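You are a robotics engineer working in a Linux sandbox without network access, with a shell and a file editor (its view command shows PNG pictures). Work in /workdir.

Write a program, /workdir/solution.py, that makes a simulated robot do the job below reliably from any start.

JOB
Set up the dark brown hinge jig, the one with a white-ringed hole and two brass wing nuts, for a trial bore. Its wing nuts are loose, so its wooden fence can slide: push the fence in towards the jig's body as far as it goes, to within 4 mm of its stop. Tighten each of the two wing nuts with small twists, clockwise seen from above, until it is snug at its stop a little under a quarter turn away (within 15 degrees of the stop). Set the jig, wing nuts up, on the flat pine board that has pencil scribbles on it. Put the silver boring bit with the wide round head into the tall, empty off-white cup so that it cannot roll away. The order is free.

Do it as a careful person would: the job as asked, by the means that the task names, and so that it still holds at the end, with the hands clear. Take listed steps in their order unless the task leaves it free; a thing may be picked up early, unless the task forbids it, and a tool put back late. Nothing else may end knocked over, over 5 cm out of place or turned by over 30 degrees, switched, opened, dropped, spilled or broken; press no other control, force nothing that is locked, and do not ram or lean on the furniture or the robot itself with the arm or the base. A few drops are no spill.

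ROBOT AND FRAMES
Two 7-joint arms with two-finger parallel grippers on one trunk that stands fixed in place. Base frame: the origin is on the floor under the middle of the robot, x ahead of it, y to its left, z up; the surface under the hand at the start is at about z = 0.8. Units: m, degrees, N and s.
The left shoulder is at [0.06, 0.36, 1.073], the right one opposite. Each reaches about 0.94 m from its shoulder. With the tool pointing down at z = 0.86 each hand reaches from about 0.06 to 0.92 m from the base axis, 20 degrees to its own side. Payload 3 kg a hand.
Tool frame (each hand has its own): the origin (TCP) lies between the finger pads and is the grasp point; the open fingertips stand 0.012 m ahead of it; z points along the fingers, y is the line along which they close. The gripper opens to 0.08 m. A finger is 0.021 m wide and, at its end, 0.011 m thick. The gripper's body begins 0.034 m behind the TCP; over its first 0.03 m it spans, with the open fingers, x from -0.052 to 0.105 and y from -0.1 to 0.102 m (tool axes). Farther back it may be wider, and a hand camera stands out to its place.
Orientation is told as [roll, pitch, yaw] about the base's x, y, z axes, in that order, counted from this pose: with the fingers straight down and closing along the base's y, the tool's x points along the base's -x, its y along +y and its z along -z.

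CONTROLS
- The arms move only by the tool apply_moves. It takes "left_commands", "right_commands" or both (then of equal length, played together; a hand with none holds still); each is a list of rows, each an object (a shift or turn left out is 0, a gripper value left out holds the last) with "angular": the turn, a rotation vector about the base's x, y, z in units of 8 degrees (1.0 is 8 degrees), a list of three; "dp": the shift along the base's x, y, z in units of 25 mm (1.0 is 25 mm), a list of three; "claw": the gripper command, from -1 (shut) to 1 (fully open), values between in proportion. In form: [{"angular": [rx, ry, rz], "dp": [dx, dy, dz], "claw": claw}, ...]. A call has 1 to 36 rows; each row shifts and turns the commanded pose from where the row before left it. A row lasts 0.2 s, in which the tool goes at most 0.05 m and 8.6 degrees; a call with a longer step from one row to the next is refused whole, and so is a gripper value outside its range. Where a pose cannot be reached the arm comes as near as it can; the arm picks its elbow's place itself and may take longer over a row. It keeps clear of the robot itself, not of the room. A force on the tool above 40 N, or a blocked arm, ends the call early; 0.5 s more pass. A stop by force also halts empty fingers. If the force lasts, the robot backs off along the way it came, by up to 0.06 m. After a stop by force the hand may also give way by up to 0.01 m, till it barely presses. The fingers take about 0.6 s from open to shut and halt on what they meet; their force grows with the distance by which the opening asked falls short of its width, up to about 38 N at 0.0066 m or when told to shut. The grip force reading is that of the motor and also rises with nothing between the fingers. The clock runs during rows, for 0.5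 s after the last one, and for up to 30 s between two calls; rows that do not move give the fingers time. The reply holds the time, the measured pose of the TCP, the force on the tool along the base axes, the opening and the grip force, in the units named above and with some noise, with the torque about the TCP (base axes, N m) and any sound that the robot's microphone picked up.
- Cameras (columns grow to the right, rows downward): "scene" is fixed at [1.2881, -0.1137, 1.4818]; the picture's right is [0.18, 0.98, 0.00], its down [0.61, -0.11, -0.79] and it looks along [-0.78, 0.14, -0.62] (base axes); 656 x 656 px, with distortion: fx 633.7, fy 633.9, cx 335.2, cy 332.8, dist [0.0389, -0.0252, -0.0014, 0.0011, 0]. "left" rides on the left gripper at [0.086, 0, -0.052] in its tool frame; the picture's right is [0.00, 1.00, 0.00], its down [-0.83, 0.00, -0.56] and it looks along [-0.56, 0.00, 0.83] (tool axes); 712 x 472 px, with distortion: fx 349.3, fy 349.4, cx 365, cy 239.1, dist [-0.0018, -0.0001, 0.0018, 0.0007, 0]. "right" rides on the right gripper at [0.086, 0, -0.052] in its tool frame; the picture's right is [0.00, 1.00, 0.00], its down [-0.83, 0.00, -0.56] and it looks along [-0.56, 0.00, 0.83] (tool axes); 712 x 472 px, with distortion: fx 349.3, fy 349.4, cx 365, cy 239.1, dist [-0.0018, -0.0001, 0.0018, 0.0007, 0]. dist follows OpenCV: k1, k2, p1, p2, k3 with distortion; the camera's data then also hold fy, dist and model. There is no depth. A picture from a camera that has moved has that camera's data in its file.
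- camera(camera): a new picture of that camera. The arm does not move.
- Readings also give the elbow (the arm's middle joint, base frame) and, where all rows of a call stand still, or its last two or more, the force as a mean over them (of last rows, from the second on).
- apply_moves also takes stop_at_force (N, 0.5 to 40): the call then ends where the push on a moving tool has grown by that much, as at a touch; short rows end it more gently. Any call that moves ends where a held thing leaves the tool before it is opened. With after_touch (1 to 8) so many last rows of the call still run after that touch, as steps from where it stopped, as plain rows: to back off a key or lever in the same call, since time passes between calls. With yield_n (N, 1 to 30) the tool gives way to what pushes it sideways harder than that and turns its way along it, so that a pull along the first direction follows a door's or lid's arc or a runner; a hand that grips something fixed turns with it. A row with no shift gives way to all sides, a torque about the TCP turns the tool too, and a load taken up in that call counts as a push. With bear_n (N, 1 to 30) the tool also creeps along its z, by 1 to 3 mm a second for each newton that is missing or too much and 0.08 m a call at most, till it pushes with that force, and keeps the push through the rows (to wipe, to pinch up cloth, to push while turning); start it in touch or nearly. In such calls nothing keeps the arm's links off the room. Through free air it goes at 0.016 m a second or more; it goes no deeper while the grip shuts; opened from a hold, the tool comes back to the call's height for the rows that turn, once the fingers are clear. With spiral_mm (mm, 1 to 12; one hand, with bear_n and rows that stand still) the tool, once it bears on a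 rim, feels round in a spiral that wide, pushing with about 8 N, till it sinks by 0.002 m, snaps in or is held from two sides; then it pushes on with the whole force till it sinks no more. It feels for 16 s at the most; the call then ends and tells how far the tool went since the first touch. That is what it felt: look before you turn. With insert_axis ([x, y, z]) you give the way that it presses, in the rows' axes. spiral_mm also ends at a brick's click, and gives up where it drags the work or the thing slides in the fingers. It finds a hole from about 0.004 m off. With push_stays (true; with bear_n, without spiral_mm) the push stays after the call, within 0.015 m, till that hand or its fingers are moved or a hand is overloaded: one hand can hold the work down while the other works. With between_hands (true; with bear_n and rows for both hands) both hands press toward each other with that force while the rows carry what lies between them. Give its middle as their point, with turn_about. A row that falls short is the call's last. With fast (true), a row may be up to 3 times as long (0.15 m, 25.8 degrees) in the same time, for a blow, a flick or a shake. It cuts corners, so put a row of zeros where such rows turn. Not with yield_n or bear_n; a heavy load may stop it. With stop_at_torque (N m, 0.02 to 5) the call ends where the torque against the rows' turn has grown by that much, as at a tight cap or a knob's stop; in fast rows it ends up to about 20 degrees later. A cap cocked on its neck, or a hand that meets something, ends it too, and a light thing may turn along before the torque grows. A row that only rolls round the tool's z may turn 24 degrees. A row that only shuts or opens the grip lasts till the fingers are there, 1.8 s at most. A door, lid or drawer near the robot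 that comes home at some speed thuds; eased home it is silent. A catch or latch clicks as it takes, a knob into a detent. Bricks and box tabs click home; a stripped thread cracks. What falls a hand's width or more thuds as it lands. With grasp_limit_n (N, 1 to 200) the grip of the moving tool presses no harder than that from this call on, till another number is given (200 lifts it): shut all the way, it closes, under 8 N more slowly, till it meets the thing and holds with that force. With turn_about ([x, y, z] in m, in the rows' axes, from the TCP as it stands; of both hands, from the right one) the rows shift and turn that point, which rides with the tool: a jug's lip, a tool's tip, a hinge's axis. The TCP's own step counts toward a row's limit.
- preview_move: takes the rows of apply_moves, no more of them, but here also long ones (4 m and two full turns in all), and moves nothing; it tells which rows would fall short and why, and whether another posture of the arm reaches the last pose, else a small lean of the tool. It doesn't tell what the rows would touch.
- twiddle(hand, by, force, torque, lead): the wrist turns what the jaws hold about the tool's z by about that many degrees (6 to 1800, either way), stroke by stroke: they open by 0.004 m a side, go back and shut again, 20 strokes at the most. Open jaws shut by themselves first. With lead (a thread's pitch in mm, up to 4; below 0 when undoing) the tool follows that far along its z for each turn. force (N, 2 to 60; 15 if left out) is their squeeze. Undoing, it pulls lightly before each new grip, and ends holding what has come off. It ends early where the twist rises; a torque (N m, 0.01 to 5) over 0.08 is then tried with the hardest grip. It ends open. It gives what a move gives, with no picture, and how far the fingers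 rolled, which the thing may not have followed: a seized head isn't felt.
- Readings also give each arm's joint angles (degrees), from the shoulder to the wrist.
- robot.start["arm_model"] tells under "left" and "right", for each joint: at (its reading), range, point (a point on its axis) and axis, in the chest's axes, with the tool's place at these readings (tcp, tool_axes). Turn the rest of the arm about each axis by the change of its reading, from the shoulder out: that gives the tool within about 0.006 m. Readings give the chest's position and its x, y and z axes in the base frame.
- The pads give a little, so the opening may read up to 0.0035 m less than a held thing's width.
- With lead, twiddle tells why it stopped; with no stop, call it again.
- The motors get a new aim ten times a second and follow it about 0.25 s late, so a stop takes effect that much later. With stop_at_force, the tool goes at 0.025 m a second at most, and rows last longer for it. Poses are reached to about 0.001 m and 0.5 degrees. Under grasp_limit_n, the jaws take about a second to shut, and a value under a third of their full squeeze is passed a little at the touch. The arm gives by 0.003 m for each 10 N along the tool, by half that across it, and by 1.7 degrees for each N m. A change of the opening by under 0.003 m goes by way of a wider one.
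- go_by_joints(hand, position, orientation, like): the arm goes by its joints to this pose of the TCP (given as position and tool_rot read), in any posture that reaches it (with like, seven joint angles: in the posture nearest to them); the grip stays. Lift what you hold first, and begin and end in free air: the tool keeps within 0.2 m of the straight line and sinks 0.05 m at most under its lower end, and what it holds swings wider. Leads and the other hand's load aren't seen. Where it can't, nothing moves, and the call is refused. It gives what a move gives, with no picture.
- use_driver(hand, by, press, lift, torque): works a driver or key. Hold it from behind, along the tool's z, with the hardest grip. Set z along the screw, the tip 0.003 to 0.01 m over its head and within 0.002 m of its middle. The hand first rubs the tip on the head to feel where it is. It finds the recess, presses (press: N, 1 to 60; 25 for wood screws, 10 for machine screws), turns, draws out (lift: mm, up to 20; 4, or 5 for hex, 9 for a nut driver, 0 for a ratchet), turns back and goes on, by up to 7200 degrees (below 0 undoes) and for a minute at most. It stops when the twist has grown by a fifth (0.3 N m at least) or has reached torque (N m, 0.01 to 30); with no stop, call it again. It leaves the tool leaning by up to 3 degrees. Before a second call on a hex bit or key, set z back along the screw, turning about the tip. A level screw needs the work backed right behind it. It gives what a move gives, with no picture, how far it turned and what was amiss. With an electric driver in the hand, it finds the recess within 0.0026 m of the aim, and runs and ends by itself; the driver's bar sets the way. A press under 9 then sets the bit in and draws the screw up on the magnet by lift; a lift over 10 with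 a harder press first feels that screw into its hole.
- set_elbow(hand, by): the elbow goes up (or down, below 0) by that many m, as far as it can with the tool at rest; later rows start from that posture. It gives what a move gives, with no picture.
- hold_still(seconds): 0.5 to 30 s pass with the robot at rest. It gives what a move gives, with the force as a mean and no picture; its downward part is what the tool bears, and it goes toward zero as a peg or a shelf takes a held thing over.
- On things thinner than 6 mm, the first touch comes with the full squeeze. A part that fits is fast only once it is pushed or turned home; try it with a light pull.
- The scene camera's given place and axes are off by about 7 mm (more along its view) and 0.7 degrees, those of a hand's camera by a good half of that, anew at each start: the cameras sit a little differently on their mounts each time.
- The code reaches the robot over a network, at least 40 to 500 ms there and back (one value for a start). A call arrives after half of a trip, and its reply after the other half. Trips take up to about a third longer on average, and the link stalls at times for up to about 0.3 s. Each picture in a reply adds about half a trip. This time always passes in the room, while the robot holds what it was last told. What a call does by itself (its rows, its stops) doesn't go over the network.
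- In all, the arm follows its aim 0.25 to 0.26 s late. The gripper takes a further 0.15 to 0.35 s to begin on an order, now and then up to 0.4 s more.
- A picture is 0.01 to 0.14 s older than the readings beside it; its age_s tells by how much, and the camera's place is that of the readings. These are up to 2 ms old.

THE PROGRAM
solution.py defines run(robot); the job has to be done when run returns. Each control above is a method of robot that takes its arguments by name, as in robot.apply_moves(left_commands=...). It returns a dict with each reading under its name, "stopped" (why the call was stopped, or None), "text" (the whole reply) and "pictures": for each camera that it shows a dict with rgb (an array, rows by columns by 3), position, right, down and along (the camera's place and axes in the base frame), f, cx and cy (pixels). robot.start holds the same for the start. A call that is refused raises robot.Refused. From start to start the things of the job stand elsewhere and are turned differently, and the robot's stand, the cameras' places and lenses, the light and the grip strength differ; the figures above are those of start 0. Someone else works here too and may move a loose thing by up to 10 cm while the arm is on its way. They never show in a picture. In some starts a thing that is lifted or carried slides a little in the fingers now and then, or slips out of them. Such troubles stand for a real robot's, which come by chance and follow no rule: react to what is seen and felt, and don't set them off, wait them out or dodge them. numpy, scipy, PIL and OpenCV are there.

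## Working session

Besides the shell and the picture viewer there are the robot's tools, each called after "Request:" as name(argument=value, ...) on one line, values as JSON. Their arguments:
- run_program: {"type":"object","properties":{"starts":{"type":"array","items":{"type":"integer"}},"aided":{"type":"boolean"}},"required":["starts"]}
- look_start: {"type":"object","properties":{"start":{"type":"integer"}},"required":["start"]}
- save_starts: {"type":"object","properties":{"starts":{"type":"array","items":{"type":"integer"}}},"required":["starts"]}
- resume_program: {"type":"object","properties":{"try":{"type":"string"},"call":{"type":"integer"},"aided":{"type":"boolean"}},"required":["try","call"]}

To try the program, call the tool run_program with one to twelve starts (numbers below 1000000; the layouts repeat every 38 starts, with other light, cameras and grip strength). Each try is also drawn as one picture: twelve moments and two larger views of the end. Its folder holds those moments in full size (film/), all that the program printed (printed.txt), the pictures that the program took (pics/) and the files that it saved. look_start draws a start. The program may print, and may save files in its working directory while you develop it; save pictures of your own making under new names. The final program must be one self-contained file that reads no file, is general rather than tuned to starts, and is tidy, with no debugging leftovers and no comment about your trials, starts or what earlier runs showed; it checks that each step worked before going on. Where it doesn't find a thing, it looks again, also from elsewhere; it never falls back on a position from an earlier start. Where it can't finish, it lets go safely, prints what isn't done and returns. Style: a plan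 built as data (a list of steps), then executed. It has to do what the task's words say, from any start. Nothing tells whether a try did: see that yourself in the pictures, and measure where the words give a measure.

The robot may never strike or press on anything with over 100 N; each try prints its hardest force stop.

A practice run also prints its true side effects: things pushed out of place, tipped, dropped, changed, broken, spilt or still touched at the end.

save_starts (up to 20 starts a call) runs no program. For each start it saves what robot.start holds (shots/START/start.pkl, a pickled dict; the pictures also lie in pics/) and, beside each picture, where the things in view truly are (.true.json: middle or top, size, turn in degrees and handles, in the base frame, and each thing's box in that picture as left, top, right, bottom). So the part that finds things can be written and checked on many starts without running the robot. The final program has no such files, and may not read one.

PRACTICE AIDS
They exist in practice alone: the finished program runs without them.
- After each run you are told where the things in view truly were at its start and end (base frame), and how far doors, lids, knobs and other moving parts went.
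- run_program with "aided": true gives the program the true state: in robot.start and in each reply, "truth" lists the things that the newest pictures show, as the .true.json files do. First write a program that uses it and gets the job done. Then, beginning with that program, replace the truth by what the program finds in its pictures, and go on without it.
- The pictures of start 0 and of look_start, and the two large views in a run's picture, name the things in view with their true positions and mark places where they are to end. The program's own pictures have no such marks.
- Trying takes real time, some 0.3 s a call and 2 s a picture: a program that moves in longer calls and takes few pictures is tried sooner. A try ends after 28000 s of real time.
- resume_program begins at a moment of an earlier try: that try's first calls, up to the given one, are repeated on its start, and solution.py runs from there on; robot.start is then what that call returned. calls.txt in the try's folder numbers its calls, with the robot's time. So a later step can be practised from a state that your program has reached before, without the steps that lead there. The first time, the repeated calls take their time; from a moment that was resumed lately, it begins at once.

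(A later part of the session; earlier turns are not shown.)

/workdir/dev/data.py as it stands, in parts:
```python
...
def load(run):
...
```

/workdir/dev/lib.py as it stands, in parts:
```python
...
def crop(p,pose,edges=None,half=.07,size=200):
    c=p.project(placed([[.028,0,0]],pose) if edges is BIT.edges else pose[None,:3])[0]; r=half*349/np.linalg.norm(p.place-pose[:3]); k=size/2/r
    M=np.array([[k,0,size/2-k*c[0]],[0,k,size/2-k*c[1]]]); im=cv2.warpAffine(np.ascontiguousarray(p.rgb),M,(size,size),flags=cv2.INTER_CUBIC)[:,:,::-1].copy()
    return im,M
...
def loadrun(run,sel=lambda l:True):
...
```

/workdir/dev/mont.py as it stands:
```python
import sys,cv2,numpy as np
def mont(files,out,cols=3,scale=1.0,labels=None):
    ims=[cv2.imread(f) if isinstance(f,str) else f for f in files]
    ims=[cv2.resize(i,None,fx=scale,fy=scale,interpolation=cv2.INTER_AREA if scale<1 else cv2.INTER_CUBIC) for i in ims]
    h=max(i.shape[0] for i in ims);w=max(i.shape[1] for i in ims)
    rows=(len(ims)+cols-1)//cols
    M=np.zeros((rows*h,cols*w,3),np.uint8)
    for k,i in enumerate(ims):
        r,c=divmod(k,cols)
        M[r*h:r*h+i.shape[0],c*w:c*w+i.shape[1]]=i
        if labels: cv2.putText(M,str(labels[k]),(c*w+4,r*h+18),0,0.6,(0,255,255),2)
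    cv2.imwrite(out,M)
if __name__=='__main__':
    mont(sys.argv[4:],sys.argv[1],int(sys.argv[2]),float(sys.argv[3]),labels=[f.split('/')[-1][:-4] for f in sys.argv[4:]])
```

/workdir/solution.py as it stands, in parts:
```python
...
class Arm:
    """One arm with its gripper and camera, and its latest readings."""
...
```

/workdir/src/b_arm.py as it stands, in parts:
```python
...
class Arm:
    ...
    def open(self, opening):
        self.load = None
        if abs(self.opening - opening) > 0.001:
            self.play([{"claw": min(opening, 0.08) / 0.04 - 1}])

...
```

```bash
cd /workdir && grep -n "" runs/017_start1/full.txt | sed -n '30,100p' | cut -c1-220; echo; grep -v "^[0-9]*    #" runs/017_start4/full.txt | cut -c1-220
```

```text
30:98 TROUBLE the right hand did not arrive (out of reach)
31:100    #63 apply r 1  [0.2489, -0.2329, 0.8656] [-11.8, 7.8, -9.3] F [0.2, 0.5, 0.8] o 0.0383 
32:101    #64 apply r 7  [0.2575, -0.2241, 0.9138] [-11.8, 7.8, -9.3] F [-0.5, -0.3, -0.4] o 0.0383 
33:103    #65 apply r 3  [0.2572, -0.2242, 0.9701] [-11.9, 7.8, -9.3] F [0.2, -0.7, 0.2] o 0.0383 
34:103 ACTION pick_up_bit
35:105    #66 go_by r 0  [0.2995, -0.2339, 1.0103] [0.1, 26.1, 0.2] F [0.1, -1.0, -0.5] o 0.0383 
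36:108    #69 go_by r 0  [0.2729, -0.1784, 1.0072] [-18.2, 10.1, -30.1] F [-0.4, 0.1, 0.1] o 0.0383 
37:114    #72 go_by r 0  [0.3065, -0.2371, 1.0074] [18.1, 9.8, 90.0] F [0.4, 1.1, -0.5] o 0.0383 
38:115  see the boring bit 0.31 [0.232, -0.232, 0.816, 351.649, 9.0, 0.0] err [ 0.8  0.4 -0. ] 0.6
39:115  choose the boring bit [1, 7] of (2, 24) 2.26 first 3.17
40:129    #75 apply r 1  [0.3064, -0.2372, 1.0074] [18.0, 9.9, 90.0] F [-0.5, -0.8, -0.3] o 0.0328 
41:133    #76 go_by r 0  [0.248, -0.234, 0.9607] [-12.0, 7.9, -8.2] F [-0.5, 0.4, 0.3] o 0.0328 
42:134    #77 apply r 3  [0.2479, -0.2325, 0.9109] [-12.2, 8.1, -8.3] F [0.7, -1.1, 0.4] o 0.0328 
43:135  glance the boring bit 0.20 moved 1.4 err [ 1.8  1.3 -0. ] 0.4
44:138    #80 apply r 12 {'stop_at_force': 6} [0.2493, -0.2325, 0.8645] [-12.1, 8.1, -8.8] F [0.4, -0.8, -0.2] o 0.0328 
45:138 TROUBLE the right hand did not arrive (out of reach)
46:139    #81 apply r 1  [0.2493, -0.2325, 0.8645] [-12.1, 8.1, -8.8] F [-0.2, -0.2, -0.3] o 0.0385 
47:141    #82 apply r 7  [0.2573, -0.2233, 0.9129] [-12.1, 8.0, -8.8] F [-0.4, 0.4, -0.2] o 0.0385 
48:142    #83 apply r 3  [0.2569, -0.2235, 0.9697] [-12.0, 8.0, -8.8] F [-0.7, 0.1, 0.2] o 0.0385 
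49:142 ACTION pick_up_bit
50:146    #84 go_by r 0  [0.2445, -0.1796, 1.0099] [-0.2, 26.1, 89.9] F [-0.2, -0.1, -0.7] o 0.0385 
51:148    #87 go_by r 0  [0.306, -0.2375, 1.0077] [18.2, 9.9, 90.1] F [-0.5, 0.2, 0.9] o 0.0385 
52:153    #90 go_by r 0  [0.2725, -0.1791, 1.0074] [-18.1, 10.1, -30.0] F [0.2, 0.0, 0.2] o 0.0385 
53:154  see the boring bit 0.32 [0.231, -0.232, 0.816, 351.179, 9.0, 0.0] err [ 0.5  0.8 -0. ] 0.2
54:154  choose the boring bit [1, 7] of (2, 24) 2.20 first 3.17
55:168    #93 apply r 1  [0.2726, -0.1792, 1.0075] [-18.1, 10.1, -30.0] F [0.4, 0.4, -0.3] o 0.0324 
56:169    #94 go_by r 0  [0.2474, -0.2333, 0.9611] [-11.9, 8.2, -8.5] F [-0.9, -1.3, 0.2] o 0.0324 
57:171    #95 apply r 3  [0.2482, -0.2333, 0.91] [-11.9, 7.9, -9.2] F [0.1, 0.0, 1.0] o 0.0324 
58:172  glance the boring bit 0.20 moved 1.5 err [ 2.   0.8 -0. ] 0.1
59:175    #98 apply r 11 {'stop_at_force': 6} [0.249, -0.2329, 0.863] [-12.1, 7.8, -9.1] F [-0.3, 0.1, 0.8] o 0.0324 
60:175 TROUBLE the right hand did not arrive (out of reach)
61:176    #99 apply r 1  [0.249, -0.2328, 0.863] [-12.1, 7.8, -9.1] F [-0.2, 0.0, 0.1] o 0.0383 
62:178    #100 apply r 7  [0.257, -0.2242, 0.9117] [-12.1, 7.8, -9.1] F [0.9, 0.2, -0.1] o 0.0383 
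63:179    #101 apply r 3  [0.2571, -0.2239, 0.9693] [-12.0, 7.8, -9.1] F [0.1, 0.3, 0.1] o 0.0383 
64:179 ACTION pick_up_bit
65:182    #102 go_by r 0  [0.271, -0.187, 1.0095] [0.1, 25.9, 60.2] F [0.0, -0.7, 0.2] o 0.0383 
66:186    #105 go_by r 0  [0.3059, -0.2373, 1.008] [18.2, 9.8, 90.2] F [0.2, 0.2, -0.1] o 0.0383 
67:189    #108 go_by r 0  [0.247, -0.1164, 0.9795] [18.3, 42.1, 120.2] F [0.1, -0.8, 0.4] o 0.0383 
68:190  see the boring bit 0.36 [0.231, -0.232, 0.816, 351.23, 9.0, 0.0] err [ 0.6  0.7 -0. ] 0.2
69:190  choose the boring bit [1, 7] of (2, 24) 2.26 first 3.17
70:204    #111 apply r 1  [0.2471, -0.1166, 0.9796] [18.3, 42.0, 120.1] F [0.6, 0.6, 0.0] o 0.0324 
71:207    #112 go_by r 0  [0.2476, -0.2331, 0.9606] [-11.9, 8.3, -8.7] F [0.1, 0.1, -0.5] o 0.0324 
72:208    #113 apply r 3  [0.2483, -0.2331, 0.9101] [-12.2, 7.7, -8.7] F [0.1, -0.2, -1.1] o 0.0324 
73:209  glance the boring bit 0.21 moved 1.6 err [ 2.2  0.8 -0. ] 1.0
74:212    #116 apply r 11 {'stop_at_force': 6} [0.2488, -0.2322, 0.8686] [-11.8, 7.9, -8.6] F [0.6, -0.4, -0.3] o 0.0324 
75:212 TROUBLE the right hand did not arrive (out of reach)
76:213    #117 apply r 1  [0.2488, -0.2322, 0.8686] [-11.8, 7.9, -8.6] F [-0.2, -0.2, -0.3] o 0.0386 
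77:215    #118 apply r 7  [0.2574, -0.2232, 0.9182] [-11.8, 7.9, -8.6] F [0.5, 0.7, -0.7] o 0.0386 
78:216    #119 apply r 3  [0.2563, -0.2243, 0.9697] [-11.8, 7.9, -8.6] F [0.1, 0.3, -0.3] o 0.0386 
79:216 ACTION pick_up_bit
80:219    #120 go_by r 0  [0.2714, -0.1867, 1.0091] [0.1, 26.1, 60.3] F [0.3, -0.5, 0.5] o 0.0386 
81:222    #123 go_by r 0  [0.3053, -0.2374, 1.0077] [18.0, 9.9, 90.1] F [-0.2, 0.8, -0.8] o 0.0386 
82:227    #126 go_by r 0  [0.2406, -0.1725, 1.0075] [-18.2, 9.7, 0.0] F [-0.1, -0.7, 0.0] o 0.0386 
83:228  see the boring bit 0.30 [0.231, -0.232, 0.816, 350.75, 9.0, 0.0] err [ 0.3  0.9 -0. ] -0.2
84:228  choose the boring bit [1, 7] of (2, 24) 2.19 first 3.17
85:244    #129 apply r 1  [0.2406, -0.1725, 1.0076] [-18.1, 9.8, 0.0] F [0.3, 0.2, 0.3] o 0.0325 
86:245    #130 go_by r 0  [0.2478, -0.2329, 0.9606] [-12.0, 7.9, -9.4] F [0.1, 0.4, 0.1] o 0.0325 
87:246    #131 apply r 3  [0.2475, -0.233, 0.9104] [-12.1, 8.1, -9.1] F [-0.6, -0.8, -0.1] o 0.0325 
88:247  glance the boring bit 0.20 moved 1.6 err [ 2.   0.9 -0. ] 0.3
89:250    #134 apply r 12 {'stop_at_force': 6} [0.2481, -0.2335, 0.87] [-12.1, 8.1, -8.7] F [0.1, -0.2, -0.4] o 0.0325 
90:250 TROUBLE the right hand did not arrive (out of reach)
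91:251    #135 apply r 1  [0.2481, -0.2335, 0.8701] [-12.1, 8.1, -8.7] F [-0.5, 0.1, 0.6] o 0.0383 
92:253    #136 apply r 7  [0.2569, -0.2237, 0.9185] [-12.1, 8.1, -8.7] F [-0.1, 0.7, -0.7] o 0.0383 
93:254    #137 apply r 3  [0.2568, -0.2241, 0.9706] [-12.0, 8.1, -8.6] F [-0.5, -0.4, 0.3] o 0.0383 
94:265    #138 go_by r 0  [0.3602, -0.5802, 1.1495] [0.1, 0.3, -0.2] F [-0.2, 0.0, -0.1] o 0.0383 
95:268    #139 go_by l 0  [0.6965, 0.0777, 1.0113] [-0.1, 26.0, -120.1] F [0.4, -0.2, -0.1] o 0.0801 
96:271    #142 go_by l 0  [0.6688, 0.0975, 1.0094] [18.0, 10.0, -59.9] F [0.2, 1.1, -0.1] o 0.0801 
97:276    #145 go_by l 0  [0.696, 0.0706, 1.0096] [-18.3, 10.0, 150.0] F [0.8, 0.3, 0.2] o 0.0801 
98:278  see the hinge jig 0.62 [0.726, 0.123, 0.8, 129.369, 0.0, 0.0] gap 0.0200 wings [80.0, 80.0] true [0.02, 80.0, 80.0] err [ 0.9  0.  -0. ] 0.4
99:278 ACTION slide_jig_clear
100:288    #148 go_by l 0  [0.4441, 0.0826, 1.0051] [0.2, 26.0, 150.2] F [0.1, 1.3, 0.3] o 0.0801 

66  see the tall cup 0.63 [0.504, 0.412, 0.8, -0.99, 0.0, 0.0] clutter 0.227 err [ 0.9  0.2 -0. ] 0.0
66 ACTION pick_up_bit
93  see the boring bit 0.33 [0.321, -0.376, 0.816, 310.612, 9.0, 0.0] err [ 1.1  1.  -0. ] -0.4
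93  choose the boring bit [1, 1] of (2, 24) 1.11 first 3.45
110  glance the boring bit 0.22 moved 1.5 err [ 1.5 -0.5 -0. ] -1.3
117 ACTION hand_over_bit
117  choose a place to hand the bit over [13] of (78,) 0.69 first 1.11
124   truth hinge cup bit [0.337, -0.398, 0.818] -52.0 -> [0.339, -0.398, 0.938] -52.0 3
130   truth hinge cup bit [0.339, -0.398, 0.938] -52.0 -> [0.4, -0.233, 0.948] 88.0 55
145   truth hinge cup bit [0.4, -0.235, 0.948] 87.0 -> [0.401, -0.188, 1.001] 87.0 58
148 ACTION lower_bit_into_cup
148  choose the tall cup [0] of (12,) 0.10 first 0.10
152   truth hinge cup bit [0.401, -0.187, 1.002] 87.0 -> [0.507, 0.406, 0.991] -80.0 99
153  glance the tall cup 0.43 moved 1.2 err [-0.1  0.6 -0. ] 0.0
156   truth hinge cup bit [0.507, 0.406, 0.991] -80.0 -> [0.505, 0.407, 0.957] -81.0 100
162   truth hinge cup bit [0.505, 0.407, 0.957] -81.0 -> [0.505, 0.407, 0.844] -80.0 100
178  see the tall cup 0.67 [0.503, 0.413, 0.8, -3.941, 0.0, 0.0] clutter 0.441 err [ 0.9  0.9 -0. ] 0.0
197  see the hinge jig 0.72 [0.642, 0.021, 0.8, 223.825, 0.0, 0.0] gap 0.0200 wings [81.0, 80.0] true [0.02, 80.0, 80.0] err [ 0.3  1.1 -0. ] -0.2
197 ACTION slide_jig_clear
220  see the scribbled board 0.79 [0.399, -0.09, 0.8, 171.269, 0.0, 0.0] err [ 0.7  0.8 -0. ] 0.3
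220  choose the hinge jig [0] of (169,) 0.21 first 0.21
220 ACTION push_fence_in
220  choose the hinge jig [1, 1, 0] of (2, 2, 1) 0.21 first 0.29
238  glance the hinge jig 0.63 moved 0.9 err [ 1.2  1.2 -0. ] -0.3
250   truth hinge boring jig [0.642, 0.02, 0.812] -136.0 -> [0.635, 0.028, 0.812] -136.0 0
250 ACTION set_jig_on_board
250  choose the scribbled board [12] of (54,) 0.19 first 0.89
253   truth hinge boring jig [0.635, 0.028, 0.812] -136.0 -> [0.635, 0.029, 0.854] -136.0 0
256   truth hinge boring jig [0.635, 0.029, 0.854] -136.0 -> [0.396, -0.096, 0.858] 172.0 0
260  glance the scribbled board 0.50 moved 1.2 err [-0.4  0.3 -0. ] 0.4
263   truth hinge boring jig [0.396, -0.096, 0.858] 171.0 -> [0.396, -0.095, 0.831] 171.0 0
282  see the hinge jig 0.72 [0.398, -0.094, 0.819, 170.775, 0.0, 0.0] gap 0.0000 wings [80.0, 81.0] true [-0.0, 80.0, 80.0] err [1.7 0.1 0. ] -0.2
282 ACTION tighten
282  choose the wing nut [1, 1] of (2, 2) 0.13 first 0.23
297  glance the hinge jig 0.60 moved 1.2 err [0.8 0.9 0. ] -0.4
310   truth hinge boring jig [0.398, -0.094, 0.831] 171.0 -> [0.395, -0.091, 0.831] 167.0 0
332  see the hinge jig 0.72 [0.396, -0.09, 0.819, 166.747, 0.0, 0.0] gap 0.0000 wings [3.0, 80.0] true [0.0, 2.6, 80.0] err [1.4 0.9 0. ] -0.3
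332 ACTION tighten
332  choose the wing nut [1, 1] of (2, 2) 0.49 first 0.61
348  glance the hinge jig 0.63 moved 0.4 err [1.5 1.3 0. ] -0.3
383  see the hinge jig 0.72 [0.393, -0.091, 0.819, 161.751, 0.0, 0.0] gap 0.0000 wings [3.0, 4.0] true [0.0, 2.6, 3.3] err [1.3 0.2 0. ] -0.2
403  see the tall cup 0.64 [0.503, 0.413, 0.8, -6.256, 0.0, 0.0] clutter 0.444 err [ 1.3  0.8 -0. ] 0.0
407 real 634 cpu 98
```

View /workdir/runs/017_start4/film.png

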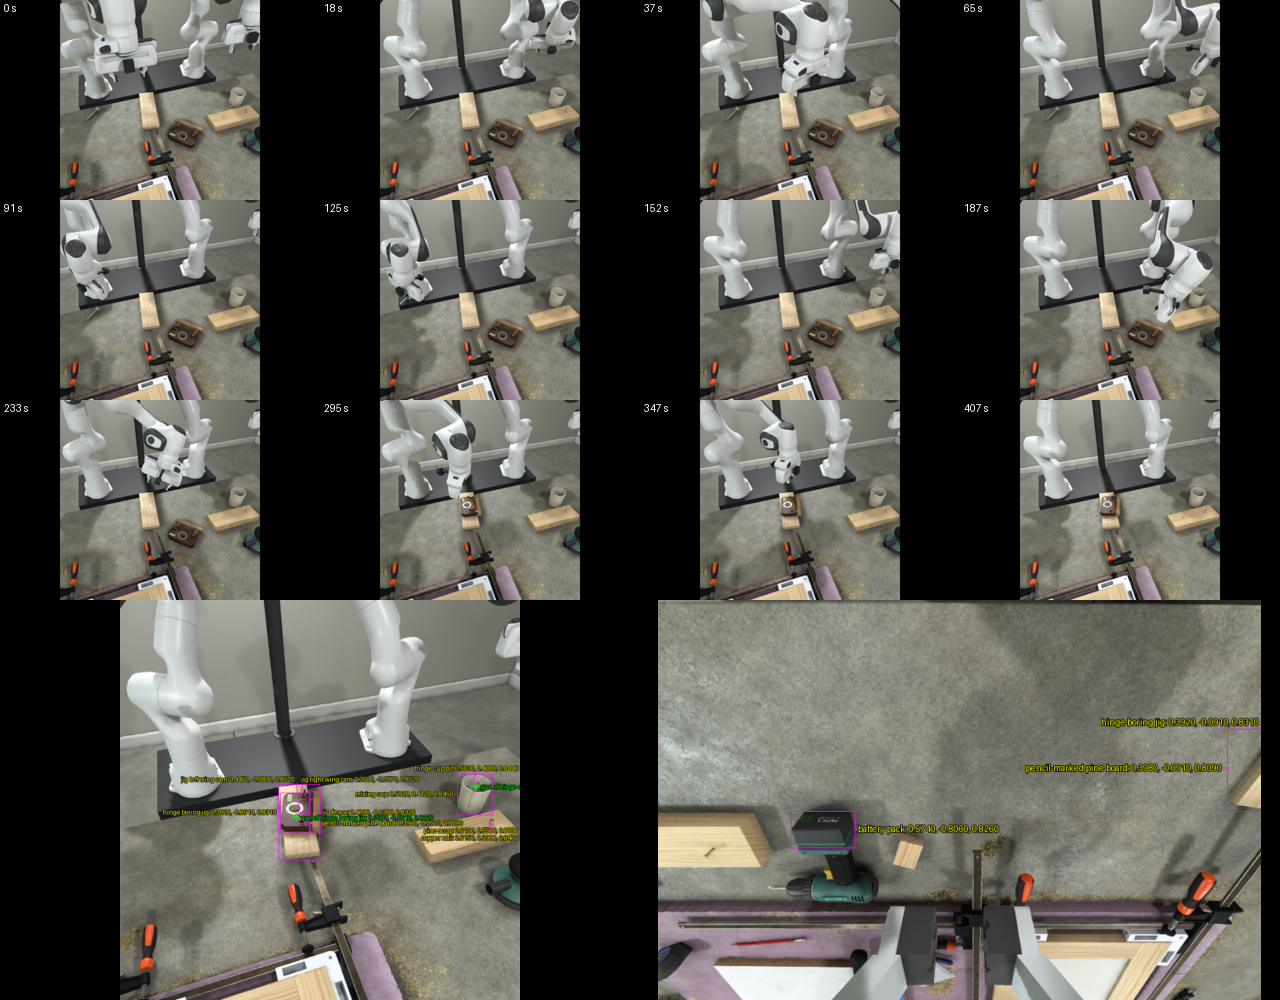

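```bash
cd /workdir && sed -n '20,31p' runs/017_start1/full.txt | cut -c1-200; sed -n '55,66p' runs/017_start1/calls.txt | cut -c1-250; cat dev/xlib.py | head -30; grep -n "choose the boring" -A8 runs/016_start1/full.txt | head -30 | cut -c1-200
```

```text
71    #48 go_by r 0  [0.2532, -0.191, 1.0098] [-0.2, 26.1, 60.0] F [-0.2, 0.6, -0.2] o 0.08 
74    #51 go_by r 0  [0.2877, -0.242, 1.0076] [18.1, 9.9, 90.1] F [0.4, -0.2, -0.4] o 0.08 
79    #54 go_by r 0  [0.2541, -0.1833, 1.0078] [-18.0, 10.0, -29.9] F [-0.5, 0.2, 0.1] o 0.08 
80  see the boring bit 0.28 [0.232, -0.232, 0.816, 350.615, 9.0, 0.0] err [ 1.3  0.9 -0. ] -0.4
80  choose the boring bit [1, 7] of (2, 24) 2.19 first 3.17
92    #57 apply r 1  [0.254, -0.1833, 1.0078] [-18.0, 10.1, -29.8] F [0.4, -0.6, 0.8] o 0.0324 
93    #58 go_by r 0  [0.2486, -0.2328, 0.9606] [-12.0, 8.3, -9.2] F [-0.1, -1.3, -0.6] o 0.0324 
95    #59 apply r 3  [0.2476, -0.2332, 0.9099] [-11.9, 7.9, -9.4] F [0.0, 0.5, -0.2] o 0.0324 
96  glance the boring bit 0.20 moved 0.6 err [ 1.8  0.8 -0. ] 0.1
98    #62 apply r 11 {'stop_at_force': 6} [0.2489, -0.2328, 0.8656] [-11.8, 7.8, -9.3] F [0.0, -0.2, -0.8] o 0.0324 
98 TROUBLE the right hand did not arrive (out of reach)
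100    #63 apply r 1  [0.2489, -0.2329, 0.8656] [-11.8, 7.8, -9.3] F [0.2, 0.5, 0.8] o 0.0383 
55 80.2 s hold_still
56 80.2 s camera
57 92.2 s apply_moves
58 93.4 s go_by_joints
59 94.6 s apply_moves
60 95.6 s hold_still
61 95.7 s camera
62 98.5 s apply_moves
63 99.5 s apply_moves
64 101.4 s apply_moves
65 102.6 s apply_moves
66 105.4 s go_by_joints
import numpy as np, cv2, pickle, time
from scipy.spatial.transform import Rotation as Rot
R0=np.diag([-1.,1,-1])
def rpy(r,p,y): return Rot.from_euler('xyz',[r,p,y],degrees=True).as_matrix()@R0
def rz(a): return Rot.from_euler('z',a,degrees=True).as_matrix()
CAM_P=np.array([.086,0,-.052])
class X:
    def __init__(s,robot):
        s.r=robot; s.st=robot.start; s.n=0; s.truth={}
        s.upd(robot.start)
    def upd(s,r):
        s.st=r if 'left_position' in r else s.st
        for t in r.get('truth',[]) if isinstance(r.get('truth',[]),list) else r['truth'].get('things',[]):
            s.truth[t['name']]=t
        return r
    def pose(s,h): return np.array(s.st[h+'_position']),rpy(*s.st[h+'_tool_rot'])
    def rows(s,h,p,R,step=.04,ang=8.,claw=None,minrows=1):
        p0,Ra=s.pose(h)
        if R is None: R=Ra
        d=np.array(p)-p0; rv=Rot.from_matrix(R@Ra.T).as_rotvec(degrees=True)
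        n=int(max(minrows,np.ceil(np.linalg.norm(d)/step),np.ceil(np.linalg.norm(rv)/ang)))
        row={'dp':list(d/n/.025),'angular':list(rv/n/8)}
        if claw is not None: row['claw']=claw
        return [dict(row) for _ in range(n)]
    def move(s,h,p,R=None,step=.04,ang=8.,claw=None,minrows=1,**kw):
        rows=s.rows(h,p,R,step,ang,claw,minrows)
        t=time.time()
        for i in range(0,len(rows),36):
            r=s.upd(s.r.apply_moves(**{h+'_commands':rows[i:i+36]},**kw))
            if r['stopped']: break
54:77  choose the boring bit [0, 10] of (2, 24) 5.88 first 25.46
55-89   truth pine scrap [0.56, 0.6, 0.809] -120.0 -> [0.59, -0.63, 0.809] -20.0 0
56-89    #57 go_by r 0  [0.3602, -0.5801, 1.1504] [-0.1, 0.1, 0.1] F [0.4, 0.0, 0.0] o 0.08 
57-91   truth pine scrap [0.59, -0.63, 0.809] -20.0 -> [0.56, 0.6, 0.809] -120.0 0
58-91   truth pine scrap [0.56, 0.6, 0.809] -120.0 -> [0.59, -0.63, 0.809] -20.0 0
59-91    #58 apply l 1  [0.3605, 0.5802, 1.1501] [0.0, 0.0, -0.1] F [0.2, 0.8, -0.5] o 0.0322 
60-94    #59 go_by l 0  [0.2367, -0.2302, 0.9607] [-12.0, 24.9, -11.2] F [-0.3, -0.5, 0.1] o 0.0322 
61-96    #60 apply l 3  [0.2376, -0.2305, 0.9105] [-12.0, 25.0, -11.2] F [-0.5, 0.4, -0.1] o 0.0322 
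62-97  glance the boring bit 0.25 moved 3.7 err [-10.7   1.3  -0. ] 0.6
--
81:137  choose the boring bit [1, 7] of (2, 24) 5.94 first 9.02
82-148    #88 apply r 1  [0.332, -0.1753, 1.0074] [17.9, 10.0, 90.0] F [-0.3, -0.3, 0.3] o 0.0317 
83-152    #89 go_by r 0  [0.2722, -0.1746, 0.9604] [-12.0, 8.0, -65.6] F [-0.3, -0.1, -0.4] o 0.0317 
84-154    #90 apply r 3  [0.2726, -0.1752, 0.9107] [-12.1, 8.1, -65.0] F [-0.2, -0.4, -1.2] o 0.0317 
85-155  glance the boring bit 0.26 moved 0.7 err [ 2.4  1.5 13. ] 11.3
86-158    #93 apply r 12 {'stop_at_force': 6} [0.2732, -0.1748, 0.856] [-11.8, 8.0, -62.8] F [0.1, 0.1, 0.6] o 0.0317 
87-160    #94 apply r 8 {'stop_at_force': 6} [0.275, -0.1756, 0.821] [-11.8, 8.0, -62.8] F [-0.6, 0.0, -0.9] o 0.0317 
88-162    #95 apply r 1  [0.2749, -0.1756, 0.821] [-11.8, 8.0, -62.8] F [-0.5, 0.3, 0.0] o 0.0092 
89-162 ACTION hand_over_bit
--
112:192  choose the boring bit [1, 0] of (2, 24) 0.05 first 3.13
113-204    #114 apply r 1  [0.4587, -0.1933, 1.0077] [-18.0, 10.1, -89.9] F [0.8, -0.2, -0.3] o 0.0323 
114-205    #115 go_by r 0  [0.4019, -0.1954, 0.9541] [0.3, 0.0, -59.8] F [-0.3, -0.7, 0.0] o 0.0323 
115-206    #116 apply r 3  [0.4019, -0.1963, 0.9048] [-0.3, 0.1, -59.9] F [-0.4, -0.3, -0.1] o 0.0323 
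116-208  glance the boring bit 0.22 moved 0.1 err [ 1.9  0.6 13. ] 10.3
117-211    #119 apply r 12 {'stop_at_force': 6} [0.4031, -0.196, 0.8497] [0.2, 0.0, -59.9] F [0.4, 0.1, 0.0] o 0.0323 
118-213    #120 apply r 8 {'stop_at_force': 6} [0.4022, -0.1962, 0.8142] [0.1, 0.0, -59.9] F [0.9, 0.1, 0.3] o 0.0323 
119-214    #121 apply r 1  [0.4021, -0.1962, 0.8141] [0.1, 0.0, -59.9] F [-0.2, -0.4, 0.2] o 0.0092 
120-214 ACTION hand_over_bit
```

```bash
cd /workdir && cat src/[a-h]_*.py > solution.py && cat >> solution.py <<'EOF'

def run(robot):
    arm=Arm(robot,'right'); print(np.degrees(arm.joints).round(0), robot.start.get('right_elbow'))
    rows=[{'dp':[0,0,-.2]}]*18
    r=robot.preview_move(right_commands=rows); print('PREVIEW',{k:v for k,v in r.items() if k not in('pictures','truth')})
    r=robot.apply_moves(right_commands=rows[:11],stop_at_force=6); print('MOVE',r['text'][:900])
    r=robot.apply_moves(right_commands=rows[:3],stop_at_force=6); print('MOVE',r['text'][:900])
    r=robot.apply_moves(right_commands=rows[:3]); print('MOVE',r['text'][:900])
EOF
```

```text
(no output)
```

Request:
resume_program(try="017_start1", call=60)

```text
start 1: the program ran to its end; ended at 100 s after 4 calls; force stops 0; side effects: none; picture: runs/018_start1/film.png
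truly, at the start (base frame, m): jig fence middle [0.784, 0.172, 0.813], slid to 0.02 (shut 0.0, open 0.02); jig right wing cam middle [0.708, 0.174, 0.833], turned to 80.0 degrees (shut 0.0, open 80.0); jig left wing cam middle [0.772, 0.097, 0.833], turned to 80.0 degrees (shut 0.0, open 80.0); hinge boring jig middle [0.725, 0.123, 0.812], turned 129.0 degrees; pencil-marked pine board middle [0.49, 0.054, 0.809], turned 112.0 degrees; hinge cup bit middle [0.258, -0.237, 0.818], turned -9.0 degrees; mixing cup middle [0.391, 0.337, 0.845], turned 44.0 degrees; left long clamp screw handle middle [0.651, -0.118, 0.852], turned to 0.0 degrees (shut -3888.0, open 216.0); left long clamp clutch tab middle [0.689, -0.083, 0.853], turned to -0.0 degrees (shut 0.0, open 9.0); left long clamp sliding jaw middle [0.704, -0.066, 0.853], slid to 0.8765 (shut 0.068, open 1.0); left long clamp swivel pad middle [0.758, -0.124, 0.852], slid to 0.0 (shut -0.027, open 0.002); steel nail middle [0.565, 0.31, 0.846], slid to 0.0 (shut -0.012, open 0.02); copper nail middle [0.565, 0.44, 0.846], slid to 0.0 (shut -0.012, open 0.02); pine block with nails middle [0.565, 0.37, 0.819], turned -90.0 degrees; corner block middle [0.834, -0.134, 0.838], turned -90.0 degrees; sander switch middle [0.705, 0.409, 0.857], slid to 0.0 (shut 0.0, open 0.016)
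truly, at the end (base frame, m): jig fence middle [0.784, 0.172, 0.813], slid to 0.02 (shut 0.0, open 0.02); jig right wing cam middle [0.708, 0.174, 0.833], turned to 80.0 degrees (shut 0.0, open 80.0); jig left wing cam middle [0.772, 0.097, 0.833], turned to 80.0 degrees (shut 0.0, open 80.0); hinge boring jig middle [0.725, 0.123, 0.812], turned 129.0 degrees; pencil-marked pine board middle [0.49, 0.054, 0.809], turned 112.0 degrees; hinge cup bit middle [0.258, -0.237, 0.818], turned -9.0 degrees; mixing cup middle [0.391, 0.337, 0.845], turned 44.0 degrees; copper nail middle [0.565, 0.44, 0.846], slid to 0.0 (shut -0.012, open 0.02); pine scrap middle [0.56, 0.6, 0.809], turned -120.0 degrees; left long clamp screw handle middle [0.651, -0.118, 0.852], turned to 0.0 degrees (shut -3888.0, open 216.0); pine block with nails middle [0.565, 0.37, 0.819], turned -90.0 degrees
truly, parts that move: jig fence slides from 0 (shut) to 20 (open) mm: 20 at the start, 20 to 20 on the way, 20 at the end; jig right wing cam turns from 0 (shut) to 80 (open) degrees: 80 at the start, 80 to 80 on the way, 80 at the end; jig left wing cam turns from 0 (shut) to 80 (open) degrees: 80 at the start, 80 to 80 on the way, 80 at the end; left long clamp screw handle turns from -3888 (shut) to 216 (open) degrees: 0 at the start, 0 to 0 on the way, 0 at the end; left long clamp clutch tab turns from 0 (shut) to 9 (open) degrees: -0 at the start, -0 to -0 on the way, -0 at the end; left long clamp sliding jaw slides from 68 (shut) to 1000 (open) mm: 876.5 at the start, 876.5 to 876.5 on the way, 876.5 at the end; left long clamp swivel pad slides from -27 (shut) to 2 (open) mm: 0 at the start, 0 to 0 on the way, 0 at the end; steel nail slides from -12 (shut) to 20 (open) mm: 0 at the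 start, 0 to 0 on the way, 0 at the end
 [-35.9, -33.8, -0.3, 139.5, -0.1, 74.4, -36.1]
left_elbow: [-0.0257, 0.2969, 1.3786]
right_position: [0.2475, -0.2329, 0.8739]
right_tool_rot: [-11.9, 7.7, -9.3]
right_ft_force: [-0.6, -0.1, 0.4]
right_ft_torque: [0.01, 0.03, 0.03]
right_opening: 0.0324
right_finger_force: 0.1
right_joint angles: [84.3, -45.0, -65.0, 173.8, -52.1, 60.6, 80.6]
right_elbow: [0.1148, -0.5642, 1.3219]
right hand out of reach, approached as far as the arm can: row 8 (row 8: the arm would meet the robot's body; short by 0.003 m and 0.0 degrees)
right joints allow a turn about the tool's z of: [30.0, 0.0]
chest position: [-0.0003, -0.0001, 1.0731]
chest axes: [[1.0, 0.0, 0.0], [0.0, 1.0, 0.0], [0.0, 0
MOVE time: 99.4
left_position: [0.3605, 0.5798, 1.1497]
left_tool_rot: [-0.1, 0.1, -0.1]
left_ft_force: [-0.6, -0.5, -0.2]
left_ft_torque: [0.03, 0.0, 0.04]
left_opening: 0.0801
left_finger_force: 0.1
left_joint angles: [-35.9, -33.8, -0.3, 139.5, -0.1, 74.4, -36.1]
left_elbow: [-0.0257, 0.2969, 1.3786]
right_position: [0.2475, -0.2331, 0.8727]
right_tool_rot: [-11.9, 7.7, -9.3]
right_ft_force: [0.6, -0.4, 0.1]
right_ft_torque: [-0.01, -0.01, 0.03]
right_opening: 0.0324
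right_finger_force: 0.0
right_joint angles: [84.4, -44.7, -65.3, 173.8, -52.2, 60.3, 80.6]
right_elbow: [0.1139, -0.5645, 1.3225]
right hand out of reach, approached as far as the arm can: row 1 (row 1: the arm would meet the robot's body; short by 0.004 m and 0.0 degrees)
right joints allow a turn about the tool's z of: [30.0, 0.0]
chest position: [-0.0003, -0.0001, 1.0731]
chest axes: [[1.0, 0.0, 0.0], [0.0, 1.0, 0.0], [0.0,
MOVE time: 100.2
left_position: [0.3605, 0.5799, 1.1497]
left_tool_rot: [-0.1, 0.1, -0.1]
left_ft_force: [0.0, 0.3, -0.4]
left_ft_torque: [0.0, 0.01, -0.01]
left_opening: 0.0801
left_finger_force: 0.0
left_joint angles: [-35.9, -33.8, -0.3, 139.5, -0.1, 74.4, -36.1]
left_elbow: [-0.0257, 0.2969, 1.3786]
right_position: [0.2475, -0.2331, 0.8727]
right_tool_rot: [-11.9, 7.7, -9.3]
right_ft_force: [-0.3, 0.6, 0.5]
right_ft_torque: [0.01, 0.04, 0.03]
right_opening: 0.0324
right_finger_force: 0.1
right_joint angles: [84.4, -44.7, -65.3, 173.8, -52.2, 60.2, 80.6]
right_elbow: [0.1139, -0.5645, 1.3225]
right hand out of reach, approached as far as the arm can: row 1 (row 1: the arm would meet the robot's body; short by 0.005 m and 0.0 degrees)
right joints allow a turn about the tool's z of: [30.0, 0.0]
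chest position: [-0.0003, -0.0001, 1.0731]
chest axes: [[1.0, 0.0, 0.0], [0.0, 1.0, 0.0], [0.0, 0
```

```bash
cd /workdir && head -5 runs/018_start1/printed.txt | cut -c1-1500; python3 - <<'EOF'
import pickle
s=pickle.load(open('shots/1/start.pkl','rb'))
print(s['arm_model']['right']); print([k for k in s])
EOF
```

```text
[ 75. -47. -50. 174. -40.  64.  74.] [0.0711, -0.562, 1.3249]
PREVIEW {'stopped': None, 'text': "right hand would fall short: row 9, 10, 11, 12, 13, 14, 15, 16, 17, 18 (row 9: the arm would meet the robot's body; short by 0.005 m and 0.0 degrees; another posture of the arm reaches the last pose)", 'right hand would fall short': "row 9, 10, 11, 12, 13, 14, 15, 16, 17, 18 (row 9: the arm would meet the robot's body; short by 0.005 m and 0.0 degrees; another posture of the arm reaches the last pose)"}
MOVE time: 98.6
left_position: [0.3606, 0.5798, 1.1497]
left_tool_rot: [-0.1, 0.1, -0.1]
{'at': [19.05, 12.28, 5.57, 92.67, -1.22, 75.11, 24.82], 'range': [[-164.0, 164.0], [-99.0, 99.0], [-164.0, 164.0], [6.0, 174.0], [-164.0, 164.0], [-33.0, 179.0], [-209.0, 119.0]], 'point': [[0.06, -0.36, 0.0], [0.06, -0.36, 0.0], [0.1235, -0.3381, 0.3088], [0.1968, -0.3043, 0.2913], [0.5536, -0.1413, 0.2723], [0.5536, -0.1413, 0.2723], [0.6335, -0.1044, 0.1653]], 'axis': [[0.0, 0.0, 1.0], [-0.3264, 0.9452, 0.0], [0.2011, 0.0694, 0.9771], [-0.4145, 0.9098, 0.0207], [0.8772, 0.4055, -0.257], [-0.4196, 0.9077, 0.0], [0.0, 0.0, -1.0]], 'slides': [False, False, False, False, False, False, False], 'tcp': [0.6335, -0.1044, 0.0653], 'tool_axes': [[-1.0, 0.0002, 0.0], [0.0002, 1.0, 0.0], [0.0, 0.0, -1.0]]}
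['stopped', 'text', 'time', 'left_position', 'left_tool_rot', 'left_ft_force', 'left_ft_torque', 'left_opening', 'left_finger_force', 'left_joint angles', 'left_elbow', 'right_position', 'right_tool_rot', 'right_ft_force', 'right_ft_torque', 'right_opening', 'right_finger_force', 'right_joint angles', 'right_elbow', 'chest position', 'chest axes', 'pictures', 'arm_model']
```

```bash
cd /workdir && cat > dev/t10.py <<'EOF'
from lib import *
rows=[]
for run in sys.argv[1:]:
    P=loadrun(run,lambda l:l.get('tag','')=='the tall cup' and l['pose'] is not None)[:6]
    ims=[]
    for p in P:
        c=p.found.copy(); c[2]=.87; im,M=crop(p,c,None,.06,200); ims.append(im)
    rows.append(np.hstack(ims+[np.zeros((200,200,3),np.uint8)]*(6-len(ims))))
cv2.imwrite('/tmp/t10.png',np.vstack(rows))
EOF
python3 dev/t10.py runs/017_start4 runs/017_start1; grep cup runs/017_start1/full.txt | grep clutter
```

```text
56  see the tall cup 0.66 [0.392, 0.337, 0.8, -13.05, 0.0, 0.0] clutter 0.261 err [ 1.2  0.  -0. ] 0.0
461  see the tall cup 0.65 [0.392, 0.336, 0.8, -9.139, 0.0, 0.0] clutter 0.260 err [ 1.  -0.9 -0. ] 0.0
```

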